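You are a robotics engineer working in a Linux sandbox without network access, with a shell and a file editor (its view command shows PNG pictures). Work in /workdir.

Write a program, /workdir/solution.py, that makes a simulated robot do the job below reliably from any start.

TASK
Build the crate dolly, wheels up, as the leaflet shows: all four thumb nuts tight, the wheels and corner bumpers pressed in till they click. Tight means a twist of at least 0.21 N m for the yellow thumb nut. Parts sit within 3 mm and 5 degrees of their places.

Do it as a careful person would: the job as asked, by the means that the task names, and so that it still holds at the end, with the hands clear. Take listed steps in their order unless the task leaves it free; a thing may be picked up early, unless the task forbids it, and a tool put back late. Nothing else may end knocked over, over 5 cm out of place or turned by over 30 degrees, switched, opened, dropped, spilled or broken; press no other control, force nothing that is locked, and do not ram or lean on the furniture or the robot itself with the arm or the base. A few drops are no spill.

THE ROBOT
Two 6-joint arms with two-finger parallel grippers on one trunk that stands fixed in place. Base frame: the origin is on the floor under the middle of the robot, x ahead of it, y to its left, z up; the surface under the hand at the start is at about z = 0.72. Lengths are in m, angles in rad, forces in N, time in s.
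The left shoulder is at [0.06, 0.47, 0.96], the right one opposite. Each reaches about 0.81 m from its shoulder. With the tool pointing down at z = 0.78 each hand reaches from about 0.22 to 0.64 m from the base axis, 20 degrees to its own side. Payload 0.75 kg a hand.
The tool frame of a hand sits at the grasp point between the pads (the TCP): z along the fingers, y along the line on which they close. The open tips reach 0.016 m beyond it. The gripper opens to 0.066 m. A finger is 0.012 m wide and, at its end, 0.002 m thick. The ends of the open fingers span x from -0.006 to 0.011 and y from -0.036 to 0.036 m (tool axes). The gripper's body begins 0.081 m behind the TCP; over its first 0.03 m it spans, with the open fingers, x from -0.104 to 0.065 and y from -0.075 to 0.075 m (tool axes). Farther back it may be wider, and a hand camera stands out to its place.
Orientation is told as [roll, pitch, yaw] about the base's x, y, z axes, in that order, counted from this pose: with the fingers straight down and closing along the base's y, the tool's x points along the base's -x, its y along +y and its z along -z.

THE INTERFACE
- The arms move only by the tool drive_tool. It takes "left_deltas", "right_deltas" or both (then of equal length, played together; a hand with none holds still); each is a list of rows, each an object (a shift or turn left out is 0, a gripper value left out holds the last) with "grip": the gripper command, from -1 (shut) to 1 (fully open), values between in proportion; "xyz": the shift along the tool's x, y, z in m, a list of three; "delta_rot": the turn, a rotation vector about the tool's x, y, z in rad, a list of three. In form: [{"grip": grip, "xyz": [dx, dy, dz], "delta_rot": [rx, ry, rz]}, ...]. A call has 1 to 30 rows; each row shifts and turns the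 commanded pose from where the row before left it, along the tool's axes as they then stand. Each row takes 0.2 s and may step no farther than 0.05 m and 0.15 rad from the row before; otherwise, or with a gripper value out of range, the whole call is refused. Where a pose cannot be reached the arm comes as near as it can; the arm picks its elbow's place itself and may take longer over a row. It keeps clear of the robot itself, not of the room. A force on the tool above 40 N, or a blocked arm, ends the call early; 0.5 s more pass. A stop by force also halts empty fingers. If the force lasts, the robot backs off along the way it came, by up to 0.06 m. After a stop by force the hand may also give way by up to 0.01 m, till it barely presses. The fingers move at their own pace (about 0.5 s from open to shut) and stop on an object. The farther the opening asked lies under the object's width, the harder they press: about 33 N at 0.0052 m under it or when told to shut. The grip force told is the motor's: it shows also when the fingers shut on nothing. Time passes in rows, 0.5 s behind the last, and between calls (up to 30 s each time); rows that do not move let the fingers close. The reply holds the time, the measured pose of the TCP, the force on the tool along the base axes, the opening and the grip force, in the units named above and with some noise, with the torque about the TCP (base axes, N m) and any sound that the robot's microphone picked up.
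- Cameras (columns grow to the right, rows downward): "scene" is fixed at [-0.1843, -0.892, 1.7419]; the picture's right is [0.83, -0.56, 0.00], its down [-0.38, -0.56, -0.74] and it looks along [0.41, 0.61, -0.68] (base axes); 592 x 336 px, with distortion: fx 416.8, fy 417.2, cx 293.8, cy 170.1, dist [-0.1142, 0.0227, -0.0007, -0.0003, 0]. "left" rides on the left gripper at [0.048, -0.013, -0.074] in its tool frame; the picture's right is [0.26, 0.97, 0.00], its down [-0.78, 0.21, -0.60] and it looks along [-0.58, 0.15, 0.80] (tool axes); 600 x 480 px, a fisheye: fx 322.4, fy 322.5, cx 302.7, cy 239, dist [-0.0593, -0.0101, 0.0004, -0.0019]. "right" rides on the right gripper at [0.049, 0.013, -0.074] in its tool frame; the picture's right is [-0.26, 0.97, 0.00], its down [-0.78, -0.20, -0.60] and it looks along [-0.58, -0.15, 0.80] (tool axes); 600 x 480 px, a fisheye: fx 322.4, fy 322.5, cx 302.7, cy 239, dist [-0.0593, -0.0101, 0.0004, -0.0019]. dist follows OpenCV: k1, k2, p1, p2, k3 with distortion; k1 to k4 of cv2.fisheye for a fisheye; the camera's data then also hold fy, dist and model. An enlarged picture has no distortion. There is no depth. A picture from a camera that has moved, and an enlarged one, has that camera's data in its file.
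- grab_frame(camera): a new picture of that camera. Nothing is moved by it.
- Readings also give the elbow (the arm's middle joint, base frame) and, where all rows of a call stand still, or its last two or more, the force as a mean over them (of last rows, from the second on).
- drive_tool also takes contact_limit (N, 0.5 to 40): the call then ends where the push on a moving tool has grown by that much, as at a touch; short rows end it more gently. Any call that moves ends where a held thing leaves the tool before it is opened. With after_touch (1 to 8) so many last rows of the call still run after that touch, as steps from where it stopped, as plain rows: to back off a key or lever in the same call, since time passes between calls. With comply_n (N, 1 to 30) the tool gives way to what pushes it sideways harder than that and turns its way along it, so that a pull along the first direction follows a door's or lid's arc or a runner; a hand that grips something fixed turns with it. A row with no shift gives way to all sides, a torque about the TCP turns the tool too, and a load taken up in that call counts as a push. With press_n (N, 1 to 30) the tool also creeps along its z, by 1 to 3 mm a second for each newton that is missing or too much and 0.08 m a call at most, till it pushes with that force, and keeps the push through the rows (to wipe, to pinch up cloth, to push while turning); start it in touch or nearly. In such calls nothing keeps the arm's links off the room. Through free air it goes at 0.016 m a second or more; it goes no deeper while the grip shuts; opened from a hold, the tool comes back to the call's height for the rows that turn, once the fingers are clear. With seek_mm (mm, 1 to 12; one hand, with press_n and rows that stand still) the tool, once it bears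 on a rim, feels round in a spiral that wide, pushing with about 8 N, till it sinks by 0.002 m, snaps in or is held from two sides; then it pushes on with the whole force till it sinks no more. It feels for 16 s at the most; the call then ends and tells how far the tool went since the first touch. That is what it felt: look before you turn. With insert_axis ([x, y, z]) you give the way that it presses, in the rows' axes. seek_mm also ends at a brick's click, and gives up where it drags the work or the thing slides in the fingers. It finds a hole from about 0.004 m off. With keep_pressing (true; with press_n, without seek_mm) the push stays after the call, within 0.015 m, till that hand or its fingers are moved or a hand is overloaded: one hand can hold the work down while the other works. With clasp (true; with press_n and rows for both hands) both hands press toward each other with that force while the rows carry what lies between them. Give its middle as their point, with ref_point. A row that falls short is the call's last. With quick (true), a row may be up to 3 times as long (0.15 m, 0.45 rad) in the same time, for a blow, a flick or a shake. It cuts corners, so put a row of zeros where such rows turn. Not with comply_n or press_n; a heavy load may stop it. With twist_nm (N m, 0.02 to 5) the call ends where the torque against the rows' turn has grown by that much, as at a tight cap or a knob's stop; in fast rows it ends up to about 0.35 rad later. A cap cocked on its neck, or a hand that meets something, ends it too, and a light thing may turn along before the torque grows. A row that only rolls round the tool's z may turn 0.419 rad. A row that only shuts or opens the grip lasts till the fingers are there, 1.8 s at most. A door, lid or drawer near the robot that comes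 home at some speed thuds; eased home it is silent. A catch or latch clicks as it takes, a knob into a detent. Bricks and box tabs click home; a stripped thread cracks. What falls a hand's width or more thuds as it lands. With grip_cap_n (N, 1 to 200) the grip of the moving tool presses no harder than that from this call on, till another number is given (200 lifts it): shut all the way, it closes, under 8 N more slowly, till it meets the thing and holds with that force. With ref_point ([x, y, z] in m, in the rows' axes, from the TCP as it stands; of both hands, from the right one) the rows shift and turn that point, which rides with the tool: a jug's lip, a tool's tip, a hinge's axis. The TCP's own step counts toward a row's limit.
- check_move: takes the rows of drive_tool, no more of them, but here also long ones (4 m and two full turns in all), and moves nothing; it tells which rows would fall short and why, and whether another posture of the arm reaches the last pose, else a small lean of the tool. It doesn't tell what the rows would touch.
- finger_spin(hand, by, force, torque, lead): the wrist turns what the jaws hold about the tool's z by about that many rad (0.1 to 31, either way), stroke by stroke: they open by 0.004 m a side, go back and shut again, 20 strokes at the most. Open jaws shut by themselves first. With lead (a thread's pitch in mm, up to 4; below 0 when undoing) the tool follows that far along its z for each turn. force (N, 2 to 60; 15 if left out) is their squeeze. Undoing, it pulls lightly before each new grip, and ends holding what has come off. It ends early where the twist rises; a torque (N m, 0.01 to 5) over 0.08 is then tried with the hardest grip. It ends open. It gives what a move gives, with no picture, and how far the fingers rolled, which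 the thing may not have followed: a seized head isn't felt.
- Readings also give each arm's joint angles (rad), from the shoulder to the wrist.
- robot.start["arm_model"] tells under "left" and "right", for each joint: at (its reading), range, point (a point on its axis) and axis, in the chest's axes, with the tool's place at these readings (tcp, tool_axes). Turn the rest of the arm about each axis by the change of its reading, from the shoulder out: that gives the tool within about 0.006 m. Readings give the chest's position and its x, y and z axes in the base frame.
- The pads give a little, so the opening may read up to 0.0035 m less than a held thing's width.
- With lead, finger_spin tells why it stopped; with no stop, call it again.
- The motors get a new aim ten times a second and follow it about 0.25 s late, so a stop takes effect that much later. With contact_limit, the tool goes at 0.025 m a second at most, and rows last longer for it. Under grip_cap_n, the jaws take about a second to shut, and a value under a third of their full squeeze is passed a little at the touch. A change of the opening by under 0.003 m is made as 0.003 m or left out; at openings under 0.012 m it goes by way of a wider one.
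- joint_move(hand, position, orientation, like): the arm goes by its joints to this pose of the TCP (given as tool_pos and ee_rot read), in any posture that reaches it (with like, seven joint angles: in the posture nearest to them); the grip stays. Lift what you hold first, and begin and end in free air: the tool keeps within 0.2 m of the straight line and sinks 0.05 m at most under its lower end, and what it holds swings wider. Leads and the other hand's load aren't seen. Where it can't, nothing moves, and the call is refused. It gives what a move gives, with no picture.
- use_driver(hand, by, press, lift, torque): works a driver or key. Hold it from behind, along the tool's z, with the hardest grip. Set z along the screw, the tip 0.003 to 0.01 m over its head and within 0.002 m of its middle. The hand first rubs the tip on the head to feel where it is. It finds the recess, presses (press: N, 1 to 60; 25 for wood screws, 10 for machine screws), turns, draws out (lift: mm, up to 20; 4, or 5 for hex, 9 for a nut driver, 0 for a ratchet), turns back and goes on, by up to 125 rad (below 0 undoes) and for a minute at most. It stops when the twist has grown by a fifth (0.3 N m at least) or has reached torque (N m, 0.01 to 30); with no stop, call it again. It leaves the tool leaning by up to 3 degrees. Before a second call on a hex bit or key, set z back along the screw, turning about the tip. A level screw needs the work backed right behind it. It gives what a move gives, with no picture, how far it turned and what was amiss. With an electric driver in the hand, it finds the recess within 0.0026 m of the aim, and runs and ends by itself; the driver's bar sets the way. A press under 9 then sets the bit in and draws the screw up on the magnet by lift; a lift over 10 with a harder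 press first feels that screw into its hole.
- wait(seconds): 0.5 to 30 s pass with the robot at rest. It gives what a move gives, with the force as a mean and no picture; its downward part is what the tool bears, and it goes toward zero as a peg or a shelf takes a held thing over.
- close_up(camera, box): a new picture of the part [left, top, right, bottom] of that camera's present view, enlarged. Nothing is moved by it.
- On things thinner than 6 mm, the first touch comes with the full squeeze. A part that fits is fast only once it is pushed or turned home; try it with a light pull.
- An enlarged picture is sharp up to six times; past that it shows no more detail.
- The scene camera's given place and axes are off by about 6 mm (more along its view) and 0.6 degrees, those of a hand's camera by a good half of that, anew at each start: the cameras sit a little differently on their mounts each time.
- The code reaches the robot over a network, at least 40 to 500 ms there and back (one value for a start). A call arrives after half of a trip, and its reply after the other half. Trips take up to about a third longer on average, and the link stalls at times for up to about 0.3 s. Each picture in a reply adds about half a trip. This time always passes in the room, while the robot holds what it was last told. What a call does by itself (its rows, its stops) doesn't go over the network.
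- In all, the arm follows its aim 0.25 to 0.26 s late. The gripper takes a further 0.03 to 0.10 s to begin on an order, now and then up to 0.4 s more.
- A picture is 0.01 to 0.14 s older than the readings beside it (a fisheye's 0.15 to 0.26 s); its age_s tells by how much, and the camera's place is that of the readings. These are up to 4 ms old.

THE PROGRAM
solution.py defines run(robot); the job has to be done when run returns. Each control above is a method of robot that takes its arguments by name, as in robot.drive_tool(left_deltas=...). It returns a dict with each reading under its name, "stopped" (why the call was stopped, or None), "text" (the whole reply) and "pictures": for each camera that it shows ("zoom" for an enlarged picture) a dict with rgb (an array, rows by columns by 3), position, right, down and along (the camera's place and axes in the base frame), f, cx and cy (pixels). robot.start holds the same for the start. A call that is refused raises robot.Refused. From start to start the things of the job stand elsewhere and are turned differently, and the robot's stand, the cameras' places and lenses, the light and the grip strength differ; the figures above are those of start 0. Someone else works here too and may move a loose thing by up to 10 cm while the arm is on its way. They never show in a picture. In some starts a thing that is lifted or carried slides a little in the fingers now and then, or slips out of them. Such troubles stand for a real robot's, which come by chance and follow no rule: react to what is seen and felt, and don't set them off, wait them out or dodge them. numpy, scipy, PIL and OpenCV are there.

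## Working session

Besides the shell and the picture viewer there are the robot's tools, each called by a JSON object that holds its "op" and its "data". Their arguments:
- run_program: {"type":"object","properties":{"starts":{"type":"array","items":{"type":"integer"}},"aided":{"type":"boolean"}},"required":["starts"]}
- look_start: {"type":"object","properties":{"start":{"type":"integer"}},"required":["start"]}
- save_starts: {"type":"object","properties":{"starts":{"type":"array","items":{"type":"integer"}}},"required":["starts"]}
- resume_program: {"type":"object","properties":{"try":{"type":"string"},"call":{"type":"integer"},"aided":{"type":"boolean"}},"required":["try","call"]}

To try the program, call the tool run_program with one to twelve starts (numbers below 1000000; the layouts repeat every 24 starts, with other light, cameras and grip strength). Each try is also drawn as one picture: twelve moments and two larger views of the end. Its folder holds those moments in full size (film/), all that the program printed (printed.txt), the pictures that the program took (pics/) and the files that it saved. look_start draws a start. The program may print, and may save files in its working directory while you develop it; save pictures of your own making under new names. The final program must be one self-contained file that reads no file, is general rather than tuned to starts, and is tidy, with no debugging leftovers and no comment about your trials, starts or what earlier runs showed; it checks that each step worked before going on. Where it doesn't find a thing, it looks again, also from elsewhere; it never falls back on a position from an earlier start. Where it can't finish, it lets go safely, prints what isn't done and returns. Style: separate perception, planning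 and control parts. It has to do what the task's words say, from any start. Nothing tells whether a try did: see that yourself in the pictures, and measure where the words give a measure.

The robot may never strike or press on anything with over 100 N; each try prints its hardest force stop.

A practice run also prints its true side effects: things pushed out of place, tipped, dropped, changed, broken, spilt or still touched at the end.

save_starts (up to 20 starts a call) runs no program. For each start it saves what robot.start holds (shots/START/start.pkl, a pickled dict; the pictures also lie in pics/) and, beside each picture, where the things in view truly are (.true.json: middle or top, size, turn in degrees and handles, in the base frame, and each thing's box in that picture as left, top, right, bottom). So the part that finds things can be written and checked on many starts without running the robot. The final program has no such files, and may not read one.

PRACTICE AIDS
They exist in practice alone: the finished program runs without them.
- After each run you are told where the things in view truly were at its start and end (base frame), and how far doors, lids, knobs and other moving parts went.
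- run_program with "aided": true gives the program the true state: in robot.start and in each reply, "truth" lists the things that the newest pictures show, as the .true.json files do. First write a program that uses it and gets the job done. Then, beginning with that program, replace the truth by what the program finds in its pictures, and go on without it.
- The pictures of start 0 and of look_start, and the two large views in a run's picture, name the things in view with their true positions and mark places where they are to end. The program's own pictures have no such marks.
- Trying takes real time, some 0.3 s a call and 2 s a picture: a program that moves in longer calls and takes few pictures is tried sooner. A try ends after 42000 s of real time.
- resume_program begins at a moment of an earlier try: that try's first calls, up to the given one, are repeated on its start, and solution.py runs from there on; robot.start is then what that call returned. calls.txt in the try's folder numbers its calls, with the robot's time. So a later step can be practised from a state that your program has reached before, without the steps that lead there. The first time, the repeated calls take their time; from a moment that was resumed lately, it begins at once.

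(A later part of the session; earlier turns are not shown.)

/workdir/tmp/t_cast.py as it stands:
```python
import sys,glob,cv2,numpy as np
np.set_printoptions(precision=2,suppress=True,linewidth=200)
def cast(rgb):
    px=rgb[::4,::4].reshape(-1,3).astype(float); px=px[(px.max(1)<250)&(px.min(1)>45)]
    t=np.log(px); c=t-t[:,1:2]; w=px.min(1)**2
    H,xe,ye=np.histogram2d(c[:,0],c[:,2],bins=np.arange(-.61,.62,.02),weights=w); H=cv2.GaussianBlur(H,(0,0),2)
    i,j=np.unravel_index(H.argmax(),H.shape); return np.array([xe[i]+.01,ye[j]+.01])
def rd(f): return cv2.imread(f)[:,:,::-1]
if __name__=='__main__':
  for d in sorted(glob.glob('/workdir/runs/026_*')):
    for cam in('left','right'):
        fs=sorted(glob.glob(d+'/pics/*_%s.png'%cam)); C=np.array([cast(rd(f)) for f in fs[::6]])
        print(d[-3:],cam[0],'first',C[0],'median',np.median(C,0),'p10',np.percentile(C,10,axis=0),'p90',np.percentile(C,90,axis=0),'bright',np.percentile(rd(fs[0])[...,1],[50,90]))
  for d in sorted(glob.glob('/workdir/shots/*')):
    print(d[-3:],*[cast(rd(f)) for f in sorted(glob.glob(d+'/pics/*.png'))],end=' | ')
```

```bash
cd /workdir; cat src/p10_job.py; cat src/devtail.py; ls shots | tr '\n' ' '
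```

```text
from p9_work import *
from devlog import checkpoint  #D
from contextlib import suppress
# ======================================================================
# The job
# ======================================================================

class Scout(Skill):
    """Looks over the table from above."""

    PLACES = [(0.02, 0.12), (None, 0.10), (None, 0.30), (None, 0.50),
              (0.04, 0.50), (0.02, 0.30), (0.17, 0.30), (0.18, 0.50)]
    STANCES = [(0.22, 0.0), (0.19, 0.9), (0.26, -0.9), (0.2, 2.2)]
    MOST_LOOKS = 40

    def points(self, side):
        """Points to look at on one side: over the mat, beside it, and along the table's front."""
        x, y = self.world.mat[:2, 3]
        sign = 1 if side == "left" else -1
        return [np.array([TABLE_LOW[0] + 0.1 if ahead is None else x + ahead, y + sign * aside, MAT_TOP])
                for ahead, aside in self.PLACES]

    def view(self, point, kinds=KINDS[1:], thorough=False, away=0.24, swing=0.0):
        """Scan the table round a point with a hand that can see there; gives the places worth a closer look."""
        point = np.r_[point[:2], max(MAT_TOP, self.world.ground(point))]
        nearer = self.rig.hands["left" if point[1] > self.world.mat[1, 3] else "right"]
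        for hand in (nearer, nearer.other):
            tool = viewpoint(hand, point, away, swing)
            if tool is not None:
                hand.grip(FULL_WIDTH)
                lack = 14 * MM - Relief(self.world).gaps(tool, hand_points(hand), Relief.WIDE)
                self.mover.travel(hand, within_reach(hand.chain, shifted(tool, max(lack, 0) * EZ)))
                return self.sight.scan(self.sight.look(hand), kinds, point if thorough else None)
        return []

    def survey(self):
        for side in ("right", "left"):
            for point in self.points(side):
                with suppress(Trouble):
                    self.view(point)

    def search(self, kind, attempt):
        """Look for a missing part, outwards from where one was seen last, and at each attempt from another side."""
        on_deck = [self.world.deck[:3, 3] + (0.06 * sx, 0.1 * sy, 0) for sx, sy in CORNERS]
        points = self.points("left") + self.points("right") + on_deck
        if kind in self.world.last_seen:
            points.insert(0, self.world.last_seen[kind])
        missing, seen = self.world.missing(kind), []
        while points and self.world.missing(kind) >= missing:
            seen.append(points.pop(0))
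            with suppress(Trouble):
                for hint in self.view(seen[-1], [kind], True, *self.STANCES[attempt % len(self.STANCES)]):
                    planned = np.array(seen + points)[:, :2]
                    if len(planned) < self.MOST_LOOKS and np.linalg.norm(planned - hint[:2], axis=1).min() > 0.04:
                        note("  hint", hint * 1000)  #D
                        points.append(hint)
            points.sort(key=lambda point: distance(point[:2], seen[0][:2]) + 0.7 * distance(point[:2], seen[-1][:2]))
        return self.world.missing(kind) < missing

    def find_deck(self):
        """Look for the deck from above: near where it was, and then wherever its colour shows."""
        views = [View(self.rig.robot.grab_frame(camera="scene")["pictures"]["scene"])]
        self.world.deck_found = True
        for side, hand in self.rig.hands.items():
            self.mover.travel(hand, viewpoint(hand, self.points(side)[0], 0.3))
            views.append(self.sight.take(hand))
            self.sight.anchor(views[-1], "mat")
            if self.sight.regain_deck(views[-1], self.world.deck):
                return
        deck = find_deck(views)
        resting = self.world.mat @ resting_deck((inverse(self.world.mat) @ deck)[:2, 3])
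        guess = twisted(resting, np.r_[0, 0, 0, 0, 0, turn_vector(deck @ inverse(resting))[2]])
        if not self.sight.regain_deck(views[-1], guess):
            raise Trouble("the deck does not show")


class Job:
    MOST_STEPS, MOST_TROUBLES, MOST_IMPASSES = 200, 40, 7

    def __init__(self, robot):
        self.rig = Rig(robot)
        self.world = World(self.rig.belief)
        self.sight = Sight(self.rig, self.world)
        self.mover = Mover(self.rig, self.world)
        self.planner = Planner(self.rig.hands, self.world)
        self.scout, self.carrying, self.nudging, self.screwing, self.pressing, self.shifting = (
            skill(self.rig, self.world, self.sight, self.mover)
            for skill in (Scout, Carrying, Nudging, Screwing, Pressing, Shifting))
        self.searches = Counter()
        self.troubles = self.unloadings = 0

    def begin(self):
        self.sight.place_deck_and_mat(self.rig.robot.start["pictures"])
        for hand in self.rig.hands.values():
            hand.restart()
        self.scout.survey()

    def build(self):
        for _ in range(self.MOST_STEPS):
            if not self.world.stages() or self.troubles >= self.MOST_TROUBLES:
                return
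            checkpoint(self)  #D
            step = None
            try:
                if self.tidy_up() or self.find_missing():
                    continue
                step, self.unloadings = self.planner.next_step(self.world.stages()), 0
                note("STEP", describe(step))  #D
                if step:
                    self.planner.nudges += isinstance(step, Nudge)
                    self.skill_for(step).run(step)
                    self.planner.impasses *= not getattr(step, "seat", None)
                elif self.planner.impasses < self.MOST_IMPASSES:
                    self.reconsider()
                else:
                    return
            except (Trouble, ValueError) as trouble:  #D
            #R except (Trouble, ValueError):
                note("TROUBLE", trouble, "" if isinstance(trouble, Trouble) else __import__("traceback").format_exc())  #D
                self.troubles += 1
                if step:
                    self.planner.blame(step)

    def skill_for(self, step):
        if isinstance(step, Fasten):
            return self.screwing if step.seat.kind == "nut" else self.pressing
        return {Carry: self.carrying, Nudge: self.nudging, Shift: self.shifting}[type(step)]

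    def reconsider(self):
        """With no step in sight: look anew, in turn at the parts that are needed and at the whole table."""
        self.planner.relent()
        if self.planner.impasses % 2:
            for part in self.world.loose():
                part.score *= 0.8
            for part in self.world.loose(self.world.stages()[0][0].kind):
                self.scout.view(self.world.frame(part)[:3, 3], [part.kind], True, 0.2)
        else:
            for part in self.world.loose():
                self.world.forget(part)
            self.searches.clear()
            self.scout.survey()

    def tidy_up(self):
        """Deal with what a failed step has left: a lost load, a lost deck, a load that is still held."""
        for hand in self.rig.hands.values():
            if hand.load and not hand.holds_load():
                self.world.lose(hand.load)
                hand.load = None
                return True
        if not self.world.deck_found:
            self.scout.find_deck()
            return True
        for hand in self.rig.hands.values():
            if hand.load:
                self.unload(hand)
                return True
        return False

    def unload(self, hand):
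        """Put the load down at a free spot; failing that twice, just where it is."""
        self.unloadings += 1
        step = self.planner.spot_for_load(hand) if self.unloadings < 3 else None
        if step:
            self.carrying.put_down(hand, step.spot)
        else:
            self.carrying.abandon(hand)

    def find_missing(self):
        """Look for parts that are not accounted for; for those of later steps only once."""
        needed = self.world.stages()[0][0].kind
        for kind in KINDS:
            if self.world.missing(kind) > 0 and self.searches[kind] < (4 if kind == needed else 1):
                note("SEARCH", kind, self.searches[kind])  #D
                self.searches[kind] += 1
                if self.scout.search(kind, self.searches[kind] - 1):
                    self.searches[kind] = 0
                return True
        return False

    def finish(self):
        """Let go of what is still held, take the hands clear, and tell what is left to do."""
        for hand in self.rig.hands.values():
            with suppress(Trouble):
                if hand.load:
                    self.carrying.abandon(hand)
                self.mover.park(hand)
        undone = [str(seat) for seat in self.world.seats if not seat.done]
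        silent = [str(seat) for seat in self.world.seats if seat.silent_presses >= Pressing.MOST_PRESSES]
        print("Not done: " + ", ".join(undone) if undone else "The dolly is built.")
        if silent:
            print("Pressed with full force, but not heard to click: " + ", ".join(silent))


def describe(step):  #D
    if isinstance(step, Carry):  #D
        return "carry %s %s %s grip %d cost %.1f to %s" % (step.hand.side, step.part.kind, step.part.local[:3, 3] * 1000, GRIPS[step.part.kind].index(step.grip), step.cost, step.seat.name if step.seat else (step.spot.carrier, step.spot.local[:3, 3] * 1000))  #D
    return "fasten %s %s %s cost %.1f" % (step.hand.side, step.seat.kind, step.seat.name, step.cost) if isinstance(step, Fasten) else str(step)  #D


def run(robot):
    cv2.setNumThreads(1)
    job = Job(robot)
    try:
        job.begin()
        job.build()
    finally:
        job.finish()


# development logging
import pickle, sys, time, types
np.set_printoptions(precision=1, suppress=True, linewidth=220)
LOG = {}


def note(*a):
    print(LOG["robot"]._n, *['%.2f' % x if isinstance(x, (float, np.floating)) else x for x in a], file=LOG["f"], flush=True)


def show(view, tag, bodies, others=()):
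    LOG["k"] = LOG.get("k", 0) + 1
    image = cv2.resize(view.rgb[:, :, ::-1], None, fx=2, fy=2)
    for x, y in Outline(view, bodies, others).pixels:
        cv2.circle(image, (int(2 * x + 1), int(2 * y + 1)), 1, (0, 255, 0), -1)
    cv2.imwrite('o%04d_%s%d.jpg' % (LOG["robot"]._n, tag, LOG["k"] % 10), image, [cv2.IMWRITE_JPEG_QUALITY, 70])


def checkpoint(job):
    robot, job.rig.robot = job.rig.robot, None
    with open('s%04d.pkl' % robot._n, 'wb') as f:
        pickle.dump(job, f)
    job.rig.robot = robot
    note('CHECKPOINT t=%.0f cpu=%.0f' % (robot._time, time.process_time()))
    if job.troubles >= 12 or time.time() - robot._t > 6800:
        job.troubles = job.MOST_TROUBLES
        raise SystemExit


class Logged:
    def __init__(s, robot):
        s._r, s.start, s.Refused, s._f = robot, robot.start, robot.Refused, open('log.pkl', 'wb')
        s._n, s._time, s._t = 0, 0, time.time()
        s._dump('start', {}, robot.start)

    def _dump(s, name, kw, r):
        r = dict(r)
        r['pictures'] = {c: {a: b for a, b in p.items() if a != 'rgb'} for c, p in r.get('pictures', {}).items()}
        pickle.dump((s._n, name, kw, r, time.time() - s._t), s._f)
        s._f.flush()

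    def __getattr__(s, name):
        def call(**kw):
            if time.time() - s._t > 7500:
                raise SystemExit('wall time')
            r = getattr(s._r, name)(**kw)
            s._n, s._time = s._n + 1, r.get('time', s._time)
            s._dump(name, kw, r)
            return r
        return call


def run(robot):
    module = sys.modules['p10_job'] = types.ModuleType('p10_job')
    for name, thing in list(globals().items()):
        if isinstance(thing, type) and thing.__module__ == Job.__module__ and thing is not Job:
            thing.__module__ = 'p10_job'
            setattr(module, name, thing)
    Job.__module__, module.Job = 'p10_job', Job
    LOG.update(f=open('x.txt', 'w'), robot=Logged(robot))
    try:
        run_job(LOG["robot"])
    except SystemExit:
        print('stopped early')
0 1 10 1000 1001 1002 1003 1004 1005 1006 1007 1008 1009 1010 1011 1012 1013 1014 1015 1016 1017 1018 1019 11 12 13 14 15 16 17 18 19 2 20 21 22 23 3 4 5 6 7 8 9 
```

```bash
cd /workdir/tmp; cat > t_survey.py <<'EOF'
import sys,glob,cv2,numpy as np
from t_cast import cast,rd
def stats(f):
    im=rd(f); g=im[...,1].astype(np.float32)
    h,w=g.shape; c=g[h//4:3*h//4,w//4:3*w//4]
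    lap=cv2.Laplacian(c,cv2.CV_32F); noise=np.median(np.abs(lap))/0.6745/4.47
    clip=(im.max(2)>=253).mean()
    return cast(im), np.percentile(c,[50,90]), noise, clip
if __name__=='__main__':
    ds=sys.argv[1:] or sorted(glob.glob('/workdir/shots/*'),key=lambda d:int(d.split('/')[-1]))
    for d in ds:
        row=[]
        for cam in('left','right','scene'):
            fs=sorted(glob.glob(d+'/pics/*_%s.png'%cam))
            if not fs: continue
            c,b,n,cl=stats(fs[0]); row.append('%s %5.2f %5.2f b%3.0f/%3.0f n%.1f c%.2f'%(cam[0],*c,*b,n,cl))
        print(d.split('/')[-1][-4:].ljust(4),' | '.join(row))
EOF
python3 t_survey.py; python3 t_survey.py /workdir/runs/026_*
```

```text
0    l  0.08 -0.06 b 94/182 n1.0 c0.01 | r  0.00  0.00 b141/245 n1.0 c0.04 | s  0.02 -0.02 b 94/228 n1.7 c0.01
1    l  0.04 -0.02 b 97/182 n1.3 c0.03 | r  0.00  0.02 b105/200 n1.0 c0.00 | s  0.02  0.00 b 74/158 n1.7 c0.00
2    l  0.02  0.00 b 89/187 n1.3 c0.01 | r  0.02  0.02 b111/209 n1.3 c0.00 | s  0.00  0.00 b 62/144 n1.7 c0.00
3    l  0.06 -0.08 b106/201 n1.0 c0.04 | r  0.10 -0.08 b131/251 n0.7 c0.11 | s  0.04 -0.06 b 89/188 n2.7 c0.00
4    l  0.00 -0.02 b130/243 n2.0 c0.10 | r  0.00  0.00 b111/227 n1.0 c0.02 | s  0.02 -0.02 b 95/198 n1.3 c0.02
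5    l  0.06 -0.06 b 76/194 n1.3 c0.00 | r  0.04 -0.04 b114/229 n1.0 c0.03 | s  0.06 -0.06 b 79/168 n1.3 c0.00
6    l  0.02 -0.02 b 91/217 n1.0 c0.00 | r  0.04 -0.04 b110/197 n1.3 c0.00 | s  0.04 -0.04 b 93/226 n2.0 c0.01
7    l  0.04 -0.04 b 90/207 n0.7 c0.00 | r  0.00 -0.02 b105/216 n1.0 c0.00 | s  0.00  0.00 b 71/159 n2.3 c0.00
8    l  0.04 -0.04 b 92/188 n1.3 c0.00 | r  0.02 -0.04 b 88/180 n1.0 c0.00 | s  0.00 -0.04 b 91/194 n1.7 c0.01
9    l  0.06 -0.08 b 94/194 n0.7 c0.04 | r  0.00 -0.04 b101/185 n1.3 c0.00 | s  0.00 -0.06 b 65/163 n1.7 c0.00
10   l  0.02 -0.04 b 91/228 n1.3 c0.01 | r  0.04 -0.08 b168/217 n1.0 c0.00 | s  0.02 -0.06 b 75/176 n1.7 c0.00
11   l  0.02 -0.02 b 71/150 n1.3 c0.00 | r -0.02  0.00 b 93/178 n0.7 c0.00 | s  0.04 -0.04 b 75/169 n1.3 c0.00
12   l  0.02 -0.10 b105/239 n0.7 c0.02 | r  0.04 -0.08 b125/223 n1.3 c0.03 | s  0.06 -0.12 b 88/198 n2.0 c0.01
13   l  0.02 -0.02 b 91/216 n1.0 c0.03 | r  0.04 -0.04 b118/207 n0.7 c0.01 | s  0.04 -0.04 b 78/179 n2.0 c0.00
14   l  0.00 -0.02 b119/235 n2.0 c0.03 | r  0.10 -0.06 b149/255 n0.7 c0.16 | s  0.02 -0.02 b 93/179 n2.3 c0.00
15   l  0.08 -0.06 b102/202 n1.0 c0.00 | r  0.00  0.02 b133/243 n1.7 c0.04 | s  0.04 -0.04 b 88/170 n2.0 c0.00
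16   l  0.02 -0.04 b126/253 n1.0 c0.18 | r  0.04 -0.02 b 82/168 n1.0 c0.00 | s  0.00 -0.02 b 68/173 n1.3 c0.00
17   l  0.04 -0.02 b 97/181 n0.7 c0.00 | r  0.08 -0.04 b100/173 n0.7 c0.00 | s  0.06 -0.06 b 82/185 n1.3 c0.00
18   l  0.04 -0.06 b 80/148 n1.7 c0.00 | r  0.02 -0.04 b 94/184 n2.0 c0.00 | s  0.04 -0.06 b 88/197 n1.3 c0.00
19   l  0.08 -0.08 b105/204 n1.7 c0.01 | r  0.02 -0.04 b 97/178 n1.0 c0.00 | s  0.08 -0.06 b 75/165 n2.0 c0.00
20   l  0.02 -0.08 b 83/166 n2.0 c0.00 | r -0.04  0.02 b100/190 n1.7 c0.00 | s -0.04  0.02 b 73/161 n2.3 c0.00
21   l  0.02 -0.06 b127/254 n1.3 c0.10 | r  0.00 -0.02 b123/223 n0.7 c0.00 | s  0.02 -0.04 b 89/192 n1.3 c0.00
22   l  0.08 -0.06 b 80/157 n1.3 c0.01 | r  0.00 -0.02 b106/189 n1.0 c0.00 | s  0.00 -0.06 b 77/162 n2.0 c0.00
23   l  0.08 -0.02 b 59/141 n0.7 c0.00 | r  0.04 -0.02 b 93/188 n1.3 c0.01 | s  0.04 -0.02 b 68/178 n1.7 c0.00
1000 l  0.08 -0.10 b 71/173 n1.7 c0.00 | r  0.06 -0.06 b112/213 n0.7 c0.04 | s  0.06 -0.08 b 65/141 n1.7 c0.00
1001 l  0.02 -0.02 b 99/183 n1.7 c0.00 | r  0.00  0.00 b 99/207 n0.7 c0.00 | s  0.04 -0.02 b 89/184 n1.7 c0.01
1002 l  0.06 -0.08 b107/187 n1.7 c0.05 | r -0.02  0.00 b145/246 n2.0 c0.05 | s  0.04 -0.06 b106/223 n2.0 c0.03
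1003 l  0.02 -0.02 b126/238 n1.0 c0.00 | r  0.00  0.00 b125/213 n1.0 c0.00 | s  0.02 -0.02 b 94/196 n2.7 c0.00
1004 l  0.00  0.02 b 88/171 n1.3 c0.01 | r -0.02  0.02 b113/216 n1.0 c0.01 | s -0.02  0.04 b 70/163 n1.3 c0.00
1005 l -0.06 -0.06 b133/235 n1.3 c0.09 | r -0.04 -0.02 b140/252 n1.3 c0.11 | s -0.04  0.00 b 91/204 n2.3 c0.01
1006 l  0.04 -0.06 b 98/196 n2.0 c0.01 | r  0.04 -0.06 b 95/164 n0.7 c0.00 | s  0.12 -0.10 b 70/172 n1.3 c0.00
1007 l  0.04 -0.04 b 90/181 n0.7 c0.01 | r  0.08 -0.06 b115/226 n1.3 c0.05 | s  0.04 -0.04 b 83/193 n3.0 c0.01
1008 l  0.00 -0.02 b 95/183 n1.7 c0.01 | r  0.04 -0.04 b 97/174 n0.7 c0.00 | s  0.04 -0.10 b 68/160 n1.7 c0.00
1009 l  0.06 -0.08 b105/199 n1.0 c0.02 | r  0.12 -0.10 b146/252 n0.7 c0.15 | s  0.08 -0.12 b 70/156 n1.7 c0.00
1010 l -0.04  0.00 b111/207 n1.0 c0.03 | r  0.02 -0.06 b110/200 n1.3 c0.00 | s  0.00  0.00 b102/230 n2.3 c0.05
1011 l  0.00 -0.02 b 84/163 n1.7 c0.00 | r  0.02 -0.04 b129/254 n0.7 c0.06 | s  0.02 -0.04 b 84/205 n2.3 c0.00
1012 l  0.04 -0.06 b103/192 n1.7 c0.01 | r  0.02 -0.04 b 91/175 n2.0 c0.00 | s  0.00 -0.04 b 68/177 n2.7 c0.00
1013 l  0.02  0.00 b141/254 n2.0 c0.13 | r -0.02  0.02 b164/255 n0.7 c0.13 | s  0.02  0.02 b 87/197 n2.0 c0.00
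1014 l  0.08 -0.06 b154/252 n2.0 c0.16 | r  0.06 -0.04 b136/249 n1.0 c0.14 | s  0.02 -0.06 b 90/178 n1.3 c0.00
1015 l  0.02 -0.02 b113/232 n1.0 c0.06 | r  0.00  0.04 b102/189 n1.3 c0.00 | s  0.00  0.00 b 67/175 n1.7 c0.00
1016 l  0.02 -0.06 b110/203 n1.3 c0.01 | r  0.02 -0.02 b109/195 n1.0 c0.00 | s  0.06 -0.08 b 81/188 n2.0 c0.00
1017 l  0.06 -0.08 b 78/168 n0.7 c0.00 | r  0.02 -0.02 b 98/178 n1.3 c0.00 | s  0.06 -0.08 b 61/151 n1.0 c0.00
1018 l  0.04 -0.06 b117/248 n1.3 c0.02 | r  0.02 -0.02 b141/240 n1.0 c0.07 | s  0.06 -0.04 b 91/204 n2.3 c0.00
1019 l  0.08 -0.08 b 74/146 n1.0 c0.00 | r  0.10 -0.08 b 97/180 n1.3 c0.00 | s  0.06 -0.04 b 72/159 n2.3 c0.00
t108 l  0.00 -0.02 b 99/223 n1.0 c0.04 | r  0.02 -0.02 b 67/167 n1.0 c0.00 | s -0.02 -0.02 b 79/176 n1.7 c0.00
t109 l  0.02 -0.08 b112/207 n1.0 c0.01 | r  0.02 -0.06 b138/235 n1.7 c0.00 | s  0.06 -0.08 b 76/170 n1.7 c0.00
t110 l  0.06 -0.08 b 91/206 n1.0 c0.00 | r  0.02 -0.06 b 90/196 n1.3 c0.00 | s  0.00 -0.06 b 67/158 n1.7 c0.00
t111 l  0.00 -0.06 b 99/206 n1.0 c0.03 | r  0.00 -0.04 b101/200 n1.3 c0.00 | s  0.04 -0.08 b 70/155 n1.3 c0.00
t112 l -0.46  0.20 b135/255 n1.3 c0.25 | r  0.04 -0.02 b113/208 n0.7 c0.01 | s  0.04 -0.02 b 82/177 n2.0 c0.00
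t113 l  0.02  0.00 b 78/173 n1.0 c0.00 | r  0.04 -0.04 b 69/135 n0.7 c0.00 | s  0.02 -0.04 b 71/186 n1.3 c0.00
t114 l  0.04 -0.02 b107/232 n1.0 c0.03 | r  0.04 -0.02 b 84/176 n1.7 c0.00 | s  0.04 -0.06 b 82/170 n2.3 c0.00
t115 l  0.02  0.00 b 77/182 n0.7 c0.00 | r  0.08 -0.02 b103/234 n0.7 c0.05 | s -0.02  0.00 b 80/176 n2.0 c0.00
t116 l -0.02 -0.02 b 84/158 n2.0 c0.00 | r  0.00  0.00 b130/238 n1.0 c0.02 | s  0.02 -0.02 b 77/172 n2.3 c0.00
t117 l  0.02 -0.08 b 86/174 n0.7 c0.00 | r  0.02 -0.04 b107/188 n2.0 c0.00 | s  0.02 -0.08 b 59/159 n1.7 c0.00
t118 l  0.00  0.00 b 77/173 n1.7 c0.00 | r  0.00  0.00 b105/203 n1.7 c0.01 | s -0.04  0.02 b 83/177 n1.7 c0.00
t119 l  0.04 -0.10 b112/236 n1.7 c0.04 | r  0.04 -0.06 b110/216 n1.3 c0.00 | s  0.08 -0.10 b 89/166 n1.3 c0.00
```

{"op": "save_starts", "data": {"starts": [1020,1021,1022,1023,1024,1025,1026,1027,1028,1029,1030,1031,1032,1033,1034,1035,1036,1037,1038,1039]}}

```text
shots/1020: start.pkl, pics/000_scene.true.json, pics/000_right.true.json, pics/000_left.true.json
shots/1021: start.pkl, pics/000_scene.true.json, pics/000_right.true.json, pics/000_left.true.json
shots/1022: start.pkl, pics/000_scene.true.json, pics/000_right.true.json, pics/000_left.true.json
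shots/1023: start.pkl, pics/000_scene.true.json, pics/000_right.true.json, pics/000_left.true.json
shots/1024: start.pkl, pics/000_scene.true.json, pics/000_right.true.json, pics/000_left.true.json
shots/1025: start.pkl, pics/000_scene.true.json, pics/000_right.true.json, pics/000_left.true.json
shots/1026: start.pkl, pics/000_scene.true.json, pics/000_right.true.json, pics/000_left.true.json
shots/1027: start.pkl, pics/000_scene.true.json, pics/000_right.true.json, pics/000_left.true.json
shots/1028: start.pkl, pics/000_scene.true.json, pics/000_right.true.json, pics/000_left.true.json
shots/1029: start.pkl, pics/000_scene.true.json, pics/000_right.true.json, pics/000_left.true.json
shots/1030: start.pkl, pics/000_scene.true.json, pics/000_right.true.json, pics/000_left.true.json
shots/1031: start.pkl, pics/000_scene.true.json, pics/000_right.true.json, pics/000_left.true.json
shots/1032: start.pkl, pics/000_scene.true.json, pics/000_right.true.json, pics/000_left.true.json
shots/1033: start.pkl, pics/000_scene.true.json, pics/000_right.true.json, pics/000_left.true.json
shots/1034: start.pkl, pics/000_scene.true.json, pics/000_right.true.json, pics/000_left.true.json
shots/1035: start.pkl, pics/000_scene.true.json, pics/000_right.true.json, pics/000_left.true.json
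shots/1036: start.pkl, pics/000_scene.true.json, pics/000_right.true.json, pics/000_left.true.json
shots/1037: start.pkl, pics/000_scene.true.json, pics/000_right.true.json, pics/000_left.true.json
shots/1038: start.pkl, pics/000_scene.true.json, pics/000_right.true.json, pics/000_left.true.json
shots/1039: start.pkl, pics/000_scene.true.json, pics/000_right.true.json, pics/000_left.true.json
```

{"op": "save_starts", "data": {"starts": [1040,1041,1042,1043,1044,1045,1046,1047,1048,1049,1050,1051,1052,1053,1054,1055,1056,1057,1058,1059]}}

```text
shots/1040: start.pkl, pics/000_scene.true.json, pics/000_right.true.json, pics/000_left.true.json
shots/1041: start.pkl, pics/000_scene.true.json, pics/000_right.true.json, pics/000_left.true.json
shots/1042: start.pkl, pics/000_scene.true.json, pics/000_right.true.json, pics/000_left.true.json
shots/1043: start.pkl, pics/000_scene.true.json, pics/000_right.true.json, pics/000_left.true.json
shots/1044: start.pkl, pics/000_scene.true.json, pics/000_right.true.json, pics/000_left.true.json
shots/1045: start.pkl, pics/000_scene.true.json, pics/000_right.true.json, pics/000_left.true.json
shots/1046: start.pkl, pics/000_scene.true.json, pics/000_right.true.json, pics/000_left.true.json
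shots/1047: start.pkl, pics/000_scene.true.json, pics/000_right.true.json, pics/000_left.true.json
shots/1048: start.pkl, pics/000_scene.true.json, pics/000_right.true.json, pics/000_left.true.json
shots/1049: start.pkl, pics/000_scene.true.json, pics/000_right.true.json, pics/000_left.true.json
shots/1050: start.pkl, pics/000_scene.true.json, pics/000_right.true.json, pics/000_left.true.json
shots/1051: start.pkl, pics/000_scene.true.json, pics/000_right.true.json, pics/000_left.true.json
shots/1052: start.pkl, pics/000_scene.true.json, pics/000_right.true.json, pics/000_left.true.json
shots/1053: start.pkl, pics/000_scene.true.json, pics/000_right.true.json, pics/000_left.true.json
shots/1054: start.pkl, pics/000_scene.true.json, pics/000_right.true.json, pics/000_left.true.json
shots/1055: start.pkl, pics/000_scene.true.json, pics/000_right.true.json, pics/000_left.true.json
shots/1056: start.pkl, pics/000_scene.true.json, pics/000_right.true.json, pics/000_left.true.json
shots/1057: start.pkl, pics/000_scene.true.json, pics/000_right.true.json, pics/000_left.true.json
shots/1058: start.pkl, pics/000_scene.true.json, pics/000_right.true.json, pics/000_left.true.json
shots/1059: start.pkl, pics/000_scene.true.json, pics/000_right.true.json, pics/000_left.true.json
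```

{"op": "save_starts", "data": {"starts": [1060,1061,1062,1063,1064,1065,1066,1067,1068,1069,1070,1071,1072,1073,1074,1075,1076,1077,1078,1079]}}

```text
shots/1060: start.pkl, pics/000_scene.true.json, pics/000_right.true.json, pics/000_left.true.json
shots/1061: start.pkl, pics/000_scene.true.json, pics/000_right.true.json, pics/000_left.true.json
shots/1062: start.pkl, pics/000_scene.true.json, pics/000_right.true.json, pics/000_left.true.json
shots/1063: start.pkl, pics/000_scene.true.json, pics/000_right.true.json, pics/000_left.true.json
shots/1064: start.pkl, pics/000_scene.true.json, pics/000_right.true.json, pics/000_left.true.json
shots/1065: start.pkl, pics/000_scene.true.json, pics/000_right.true.json, pics/000_left.true.json
shots/1066: start.pkl, pics/000_scene.true.json, pics/000_right.true.json, pics/000_left.true.json
shots/1067: start.pkl, pics/000_scene.true.json, pics/000_right.true.json, pics/000_left.true.json
shots/1068: start.pkl, pics/000_scene.true.json, pics/000_right.true.json, pics/000_left.true.json
shots/1069: start.pkl, pics/000_scene.true.json, pics/000_right.true.json, pics/000_left.true.json
shots/1070: start.pkl, pics/000_scene.true.json, pics/000_right.true.json, pics/000_left.true.json
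shots/1071: start.pkl, pics/000_scene.true.json, pics/000_right.true.json, pics/000_left.true.json
shots/1072: start.pkl, pics/000_scene.true.json, pics/000_right.true.json, pics/000_left.true.json
shots/1073: start.pkl, pics/000_scene.true.json, pics/000_right.true.json, pics/000_left.true.json
shots/1074: start.pkl, pics/000_scene.true.json, pics/000_right.true.json, pics/000_left.true.json
shots/1075: start.pkl, pics/000_scene.true.json, pics/000_right.true.json, pics/000_left.true.json
shots/1076: start.pkl, pics/000_scene.true.json, pics/000_right.true.json, pics/000_left.true.json
shots/1077: start.pkl, pics/000_scene.true.json, pics/000_right.true.json, pics/000_left.true.json
shots/1078: start.pkl, pics/000_scene.true.json, pics/000_right.true.json, pics/000_left.true.json
shots/1079: start.pkl, pics/000_scene.true.json, pics/000_right.true.json, pics/000_left.true.json
```

{"op": "save_starts", "data": {"starts": [1080,1081,1082,1083,1084,1085,1086,1087,1088,1089,1090,1091,1092,1093,1094,1095,1096,1097,1098,1099]}}

```text
shots/1080: start.pkl, pics/000_scene.true.json, pics/000_right.true.json, pics/000_left.true.json
shots/1081: start.pkl, pics/000_scene.true.json, pics/000_right.true.json, pics/000_left.true.json
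shots/1082: start.pkl, pics/000_scene.true.json, pics/000_right.true.json, pics/000_left.true.json
shots/1083: start.pkl, pics/000_scene.true.json, pics/000_right.true.json, pics/000_left.true.json
shots/1084: start.pkl, pics/000_scene.true.json, pics/000_right.true.json, pics/000_left.true.json
shots/1085: start.pkl, pics/000_scene.true.json, pics/000_right.true.json, pics/000_left.true.json
shots/1086: start.pkl, pics/000_scene.true.json, pics/000_right.true.json, pics/000_left.true.json
shots/1087: start.pkl, pics/000_scene.true.json, pics/000_right.true.json, pics/000_left.true.json
shots/1088: start.pkl, pics/000_scene.true.json, pics/000_right.true.json, pics/000_left.true.json
shots/1089: start.pkl, pics/000_scene.true.json, pics/000_right.true.json, pics/000_left.true.json
shots/1090: start.pkl, pics/000_scene.true.json, pics/000_right.true.json, pics/000_left.true.json
shots/1091: start.pkl, pics/000_scene.true.json, pics/000_right.true.json, pics/000_left.true.json
shots/1092: start.pkl, pics/000_scene.true.json, pics/000_right.true.json, pics/000_left.true.json
shots/1093: start.pkl, pics/000_scene.true.json, pics/000_right.true.json, pics/000_left.true.json
shots/1094: start.pkl, pics/000_scene.true.json, pics/000_right.true.json, pics/000_left.true.json
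shots/1095: start.pkl, pics/000_scene.true.json, pics/000_right.true.json, pics/000_left.true.json
shots/1096: start.pkl, pics/000_scene.true.json, pics/000_right.true.json, pics/000_left.true.json
shots/1097: start.pkl, pics/000_scene.true.json, pics/000_right.true.json, pics/000_left.true.json
shots/1098: start.pkl, pics/000_scene.true.json, pics/000_right.true.json, pics/000_left.true.json
shots/1099: start.pkl, pics/000_scene.true.json, pics/000_right.true.json, pics/000_left.true.json
```

{"op": "save_starts", "data": {"starts": [1100,1101,1102,1103,1104,1105,1106,1107,1108,1109,1110,1111,1112,1113,1114,1115,1116,1117,1118,1119]}}

```text
shots/1100: start.pkl, pics/000_scene.true.json, pics/000_right.true.json, pics/000_left.true.json
shots/1101: start.pkl, pics/000_scene.true.json, pics/000_right.true.json, pics/000_left.true.json
shots/1102: start.pkl, pics/000_scene.true.json, pics/000_right.true.json, pics/000_left.true.json
shots/1103: start.pkl, pics/000_scene.true.json, pics/000_right.true.json, pics/000_left.true.json
shots/1104: start.pkl, pics/000_scene.true.json, pics/000_right.true.json, pics/000_left.true.json
shots/1105: start.pkl, pics/000_scene.true.json, pics/000_right.true.json, pics/000_left.true.json
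shots/1106: start.pkl, pics/000_scene.true.json, pics/000_right.true.json, pics/000_left.true.json
shots/1107: start.pkl, pics/000_scene.true.json, pics/000_right.true.json, pics/000_left.true.json
shots/1108: start.pkl, pics/000_scene.true.json, pics/000_right.true.json, pics/000_left.true.json
shots/1109: start.pkl, pics/000_scene.true.json, pics/000_right.true.json, pics/000_left.true.json
shots/1110: start.pkl, pics/000_scene.true.json, pics/000_right.true.json, pics/000_left.true.json
shots/1111: start.pkl, pics/000_scene.true.json, pics/000_right.true.json, pics/000_left.true.json
shots/1112: start.pkl, pics/000_scene.true.json, pics/000_right.true.json, pics/000_left.true.json
shots/1113: start.pkl, pics/000_scene.true.json, pics/000_right.true.json, pics/000_left.true.json
shots/1114: start.pkl, pics/000_scene.true.json, pics/000_right.true.json, pics/000_left.true.json
shots/1115: start.pkl, pics/000_scene.true.json, pics/000_right.true.json, pics/000_left.true.json
shots/1116: start.pkl, pics/000_scene.true.json, pics/000_right.true.json, pics/000_left.true.json
shots/1117: start.pkl, pics/000_scene.true.json, pics/000_right.true.json, pics/000_left.true.json
shots/1118: start.pkl, pics/000_scene.true.json, pics/000_right.true.json, pics/000_left.true.json
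shots/1119: start.pkl, pics/000_scene.true.json, pics/000_right.true.json, pics/000_left.true.json
```

```bash
cd /workdir/tmp; cat > t_survey2.py <<'EOF'
import glob,numpy as np,cv2
from t_survey import *
R=[]
for d in sorted(glob.glob('/workdir/shots/*')):
    for cam in('left','right','scene'):
        f=d+'/pics/000_%s.png'%cam
        c,b,n,cl=stats(f)
        g=cv2.GaussianBlur(np.log(rd(f)[...,1].astype(np.float32)+20),(0,0),0.5)
        m=np.hypot(cv2.Sobel(g,cv2.CV_32F,1,0),cv2.Sobel(g,cv2.CV_32F,0,1)); g2=cv2.GaussianBlur(g,(0,0),2); m2=np.hypot(cv2.Sobel(g2,cv2.CV_32F,1,0),cv2.Sobel(g2,cv2.CV_32F,0,1))
        R.append((d.split('/')[-1],cam,*c,*b,n,cl,np.percentile(m,99)/np.percentile(m2,99)))
A=np.array([r[2:] for r in R]); hand=np.array([r[1]!='scene' for r in R])
for k,name in enumerate(['r/g','b/g','p50','p90','noise','clip','sharp']):
  for grp,m in(('hand',hand),('scene',~hand)):
    idx=np.flatnonzero(m); o=idx[np.argsort(A[idx,k])]
    print(name,grp,'low',[(R[i][0]+R[i][1][0],round(A[i,k],2)) for i in o[:4]],'high',[(R[i][0]+R[i][1][0],round(A[i,k],2)) for i in o[-4:]])
EOF
python3 t_survey2.py | sed 's/np.float64//g'
```

```text
r/g hand low [('1044r', (-0.14)), ('1035l', (-0.08)), ('1047r', (-0.06)), ('1097r', (-0.06))] high [('3r', (0.1)), ('1052r', (0.12)), ('1088r', (0.12)), ('1009r', (0.12))]
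r/g scene low [('1068s', (-0.3)), ('1048s', (-0.1)), ('1074s', (-0.04)), ('1005s', (-0.04))] high [('1089s', (0.1)), ('1006s', (0.12)), ('1059s', (0.14)), ('1031s', (0.38))]
b/g hand low [('1030l', (-0.18)), ('1051l', (-0.18)), ('1092l', (-0.12)), ('1077r', (-0.12))] high [('1048l', (0.04)), ('1087r', (0.04)), ('1048r', (0.04)), ('1015r', (0.04))]
b/g scene low [('1031s', (-0.26)), ('1059s', (-0.18)), ('1021s', (-0.14)), ('1009s', (-0.12))] high [('20s', (0.02)), ('1004s', (0.04)), ('1048s', (0.08)), ('1068s', (0.14))]
p50 hand low [('23l', (59.0)), ('11l', (71.0)), ('1000l', (71.0)), ('1055l', (72.0))] high [('1045r', (160.0)), ('1013r', (164.0)), ('1110r', (167.0)), ('10r', (168.0))]
p50 scene low [('1071s', (49.0)), ('1106s', (51.0)), ('1095s', (57.0)), ('1040s', (58.0))] high [('1099s', (102.0)), ('1010s', (102.0)), ('1026s', (105.0)), ('1002s', (106.0))]
p90 hand low [('23l', (141.0)), ('1019l', (146.0)), ('1070l', (147.0)), ('1072l', (148.0))] high [('1061l', (255.0)), ('1045r', (255.0)), ('14r', (255.0)), ('1013r', (255.0))]
p90 scene low [('1071s', (122.0)), ('1095s', (135.0)), ('1040s', (136.0)), ('1000s', (141.0))] high [('6s', (226.0)), ('0s', (228.0)), ('1010s', (230.0)), ('1103s', (232.0))]
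noise hand low [('1013r', (0.66)), ('1017l', (0.66)), ('1020r', (0.66)), ('1026r', (0.66))] high [('1115l', (1.99)), ('1114r', (1.99)), ('1014l', (1.99)), ('1046l', (2.32))]
noise scene low [('1017s', (1.0)), ('1118s', (1.0)), ('1071s', (1.0)), ('1063s', (1.0))] high [('1077s', (2.65)), ('3s', (2.65)), ('1007s', (2.99)), ('1051s', (2.99))]
clip hand low [('1015r', (0.0)), ('1016r', (0.0)), ('1019l', (0.0)), ('1021r', (0.0))] high [('1014l', (0.16)), ('1036r', (0.16)), ('1045r', (0.18)), ('16l', (0.18))]
clip scene low [('1s', (0.0)), ('1000s', (0.0)), ('1004s', (0.0)), ('1008s', (0.0))] high [('1031s', (0.02)), ('4s', (0.02)), ('1002s', (0.03)), ('1010s', (0.05))]
sharp hand low [('1113r', (1.6)), ('1046r', (1.63)), ('1053r', (1.64)), ('1044l', (1.65))] high [('1048r', (2.26)), ('15l', (2.27)), ('18l', (2.28)), ('1054l', (2.34))]
sharp scene low [('1004s', (2.04)), ('1059s', (2.06)), ('1063s', (2.06)), ('17s', (2.06))] high [('1041s', (2.68)), ('1100s', (2.68)), ('1024s', (2.7)), ('1106s', (2.73))]
```

```bash
cd /workdir/tmp; ls ../runs/026_start112/pics | grep png | head -40 | tr '\n' ' '; ls ../runs/026_start112/pics | grep -c png; cat > t_wb.py <<'EOF'
import glob,cv2,numpy as np
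from t_cast import cast,rd
fs=sorted(glob.glob('/workdir/runs/026_start112/pics/*_left.png'))
c=cast(rd(fs[0])); g=np.exp(-np.array([c[0],0,c[1]])); 
print(c,g)
rows=[]
for f in fs[0:4]:
    im=rd(f).astype(np.float32)
    a=np.minimum(im*g/g.min(),255)   # clip
    b=im*g/g.max()
    rows.append(np.hstack([im,a,b]))
cv2.imwrite('a.png',cv2.resize(np.vstack(rows[:3]).astype(np.uint8)[:,:,::-1],None,fx=.8,fy=.8))
EOF
python3 t_wb.py
```

```text
000_left.png 000_right.png 000_scene.png 006_right.png 009_right.png 011_right.png 014_right.png 016_right.png 019_right.png 021_right.png 024_right.png 028_left.png 031_left.png 033_left.png 036_left.png 038_left.png 041_left.png 043_left.png 046_left.png 049_left.png 051_left.png 054_left.png 056_left.png 059_left.png 062_left.png 066_right.png 068_right.png 071_right.png 073_right.png 076_right.png 078_right.png 081_right.png 083_right.png 086_right.png 089_left.png 092_left.png 094_left.png 097_left.png 099_left.png 1000_left.png 715
[-0.46  0.2 ] [1.58 1.   0.82]
```

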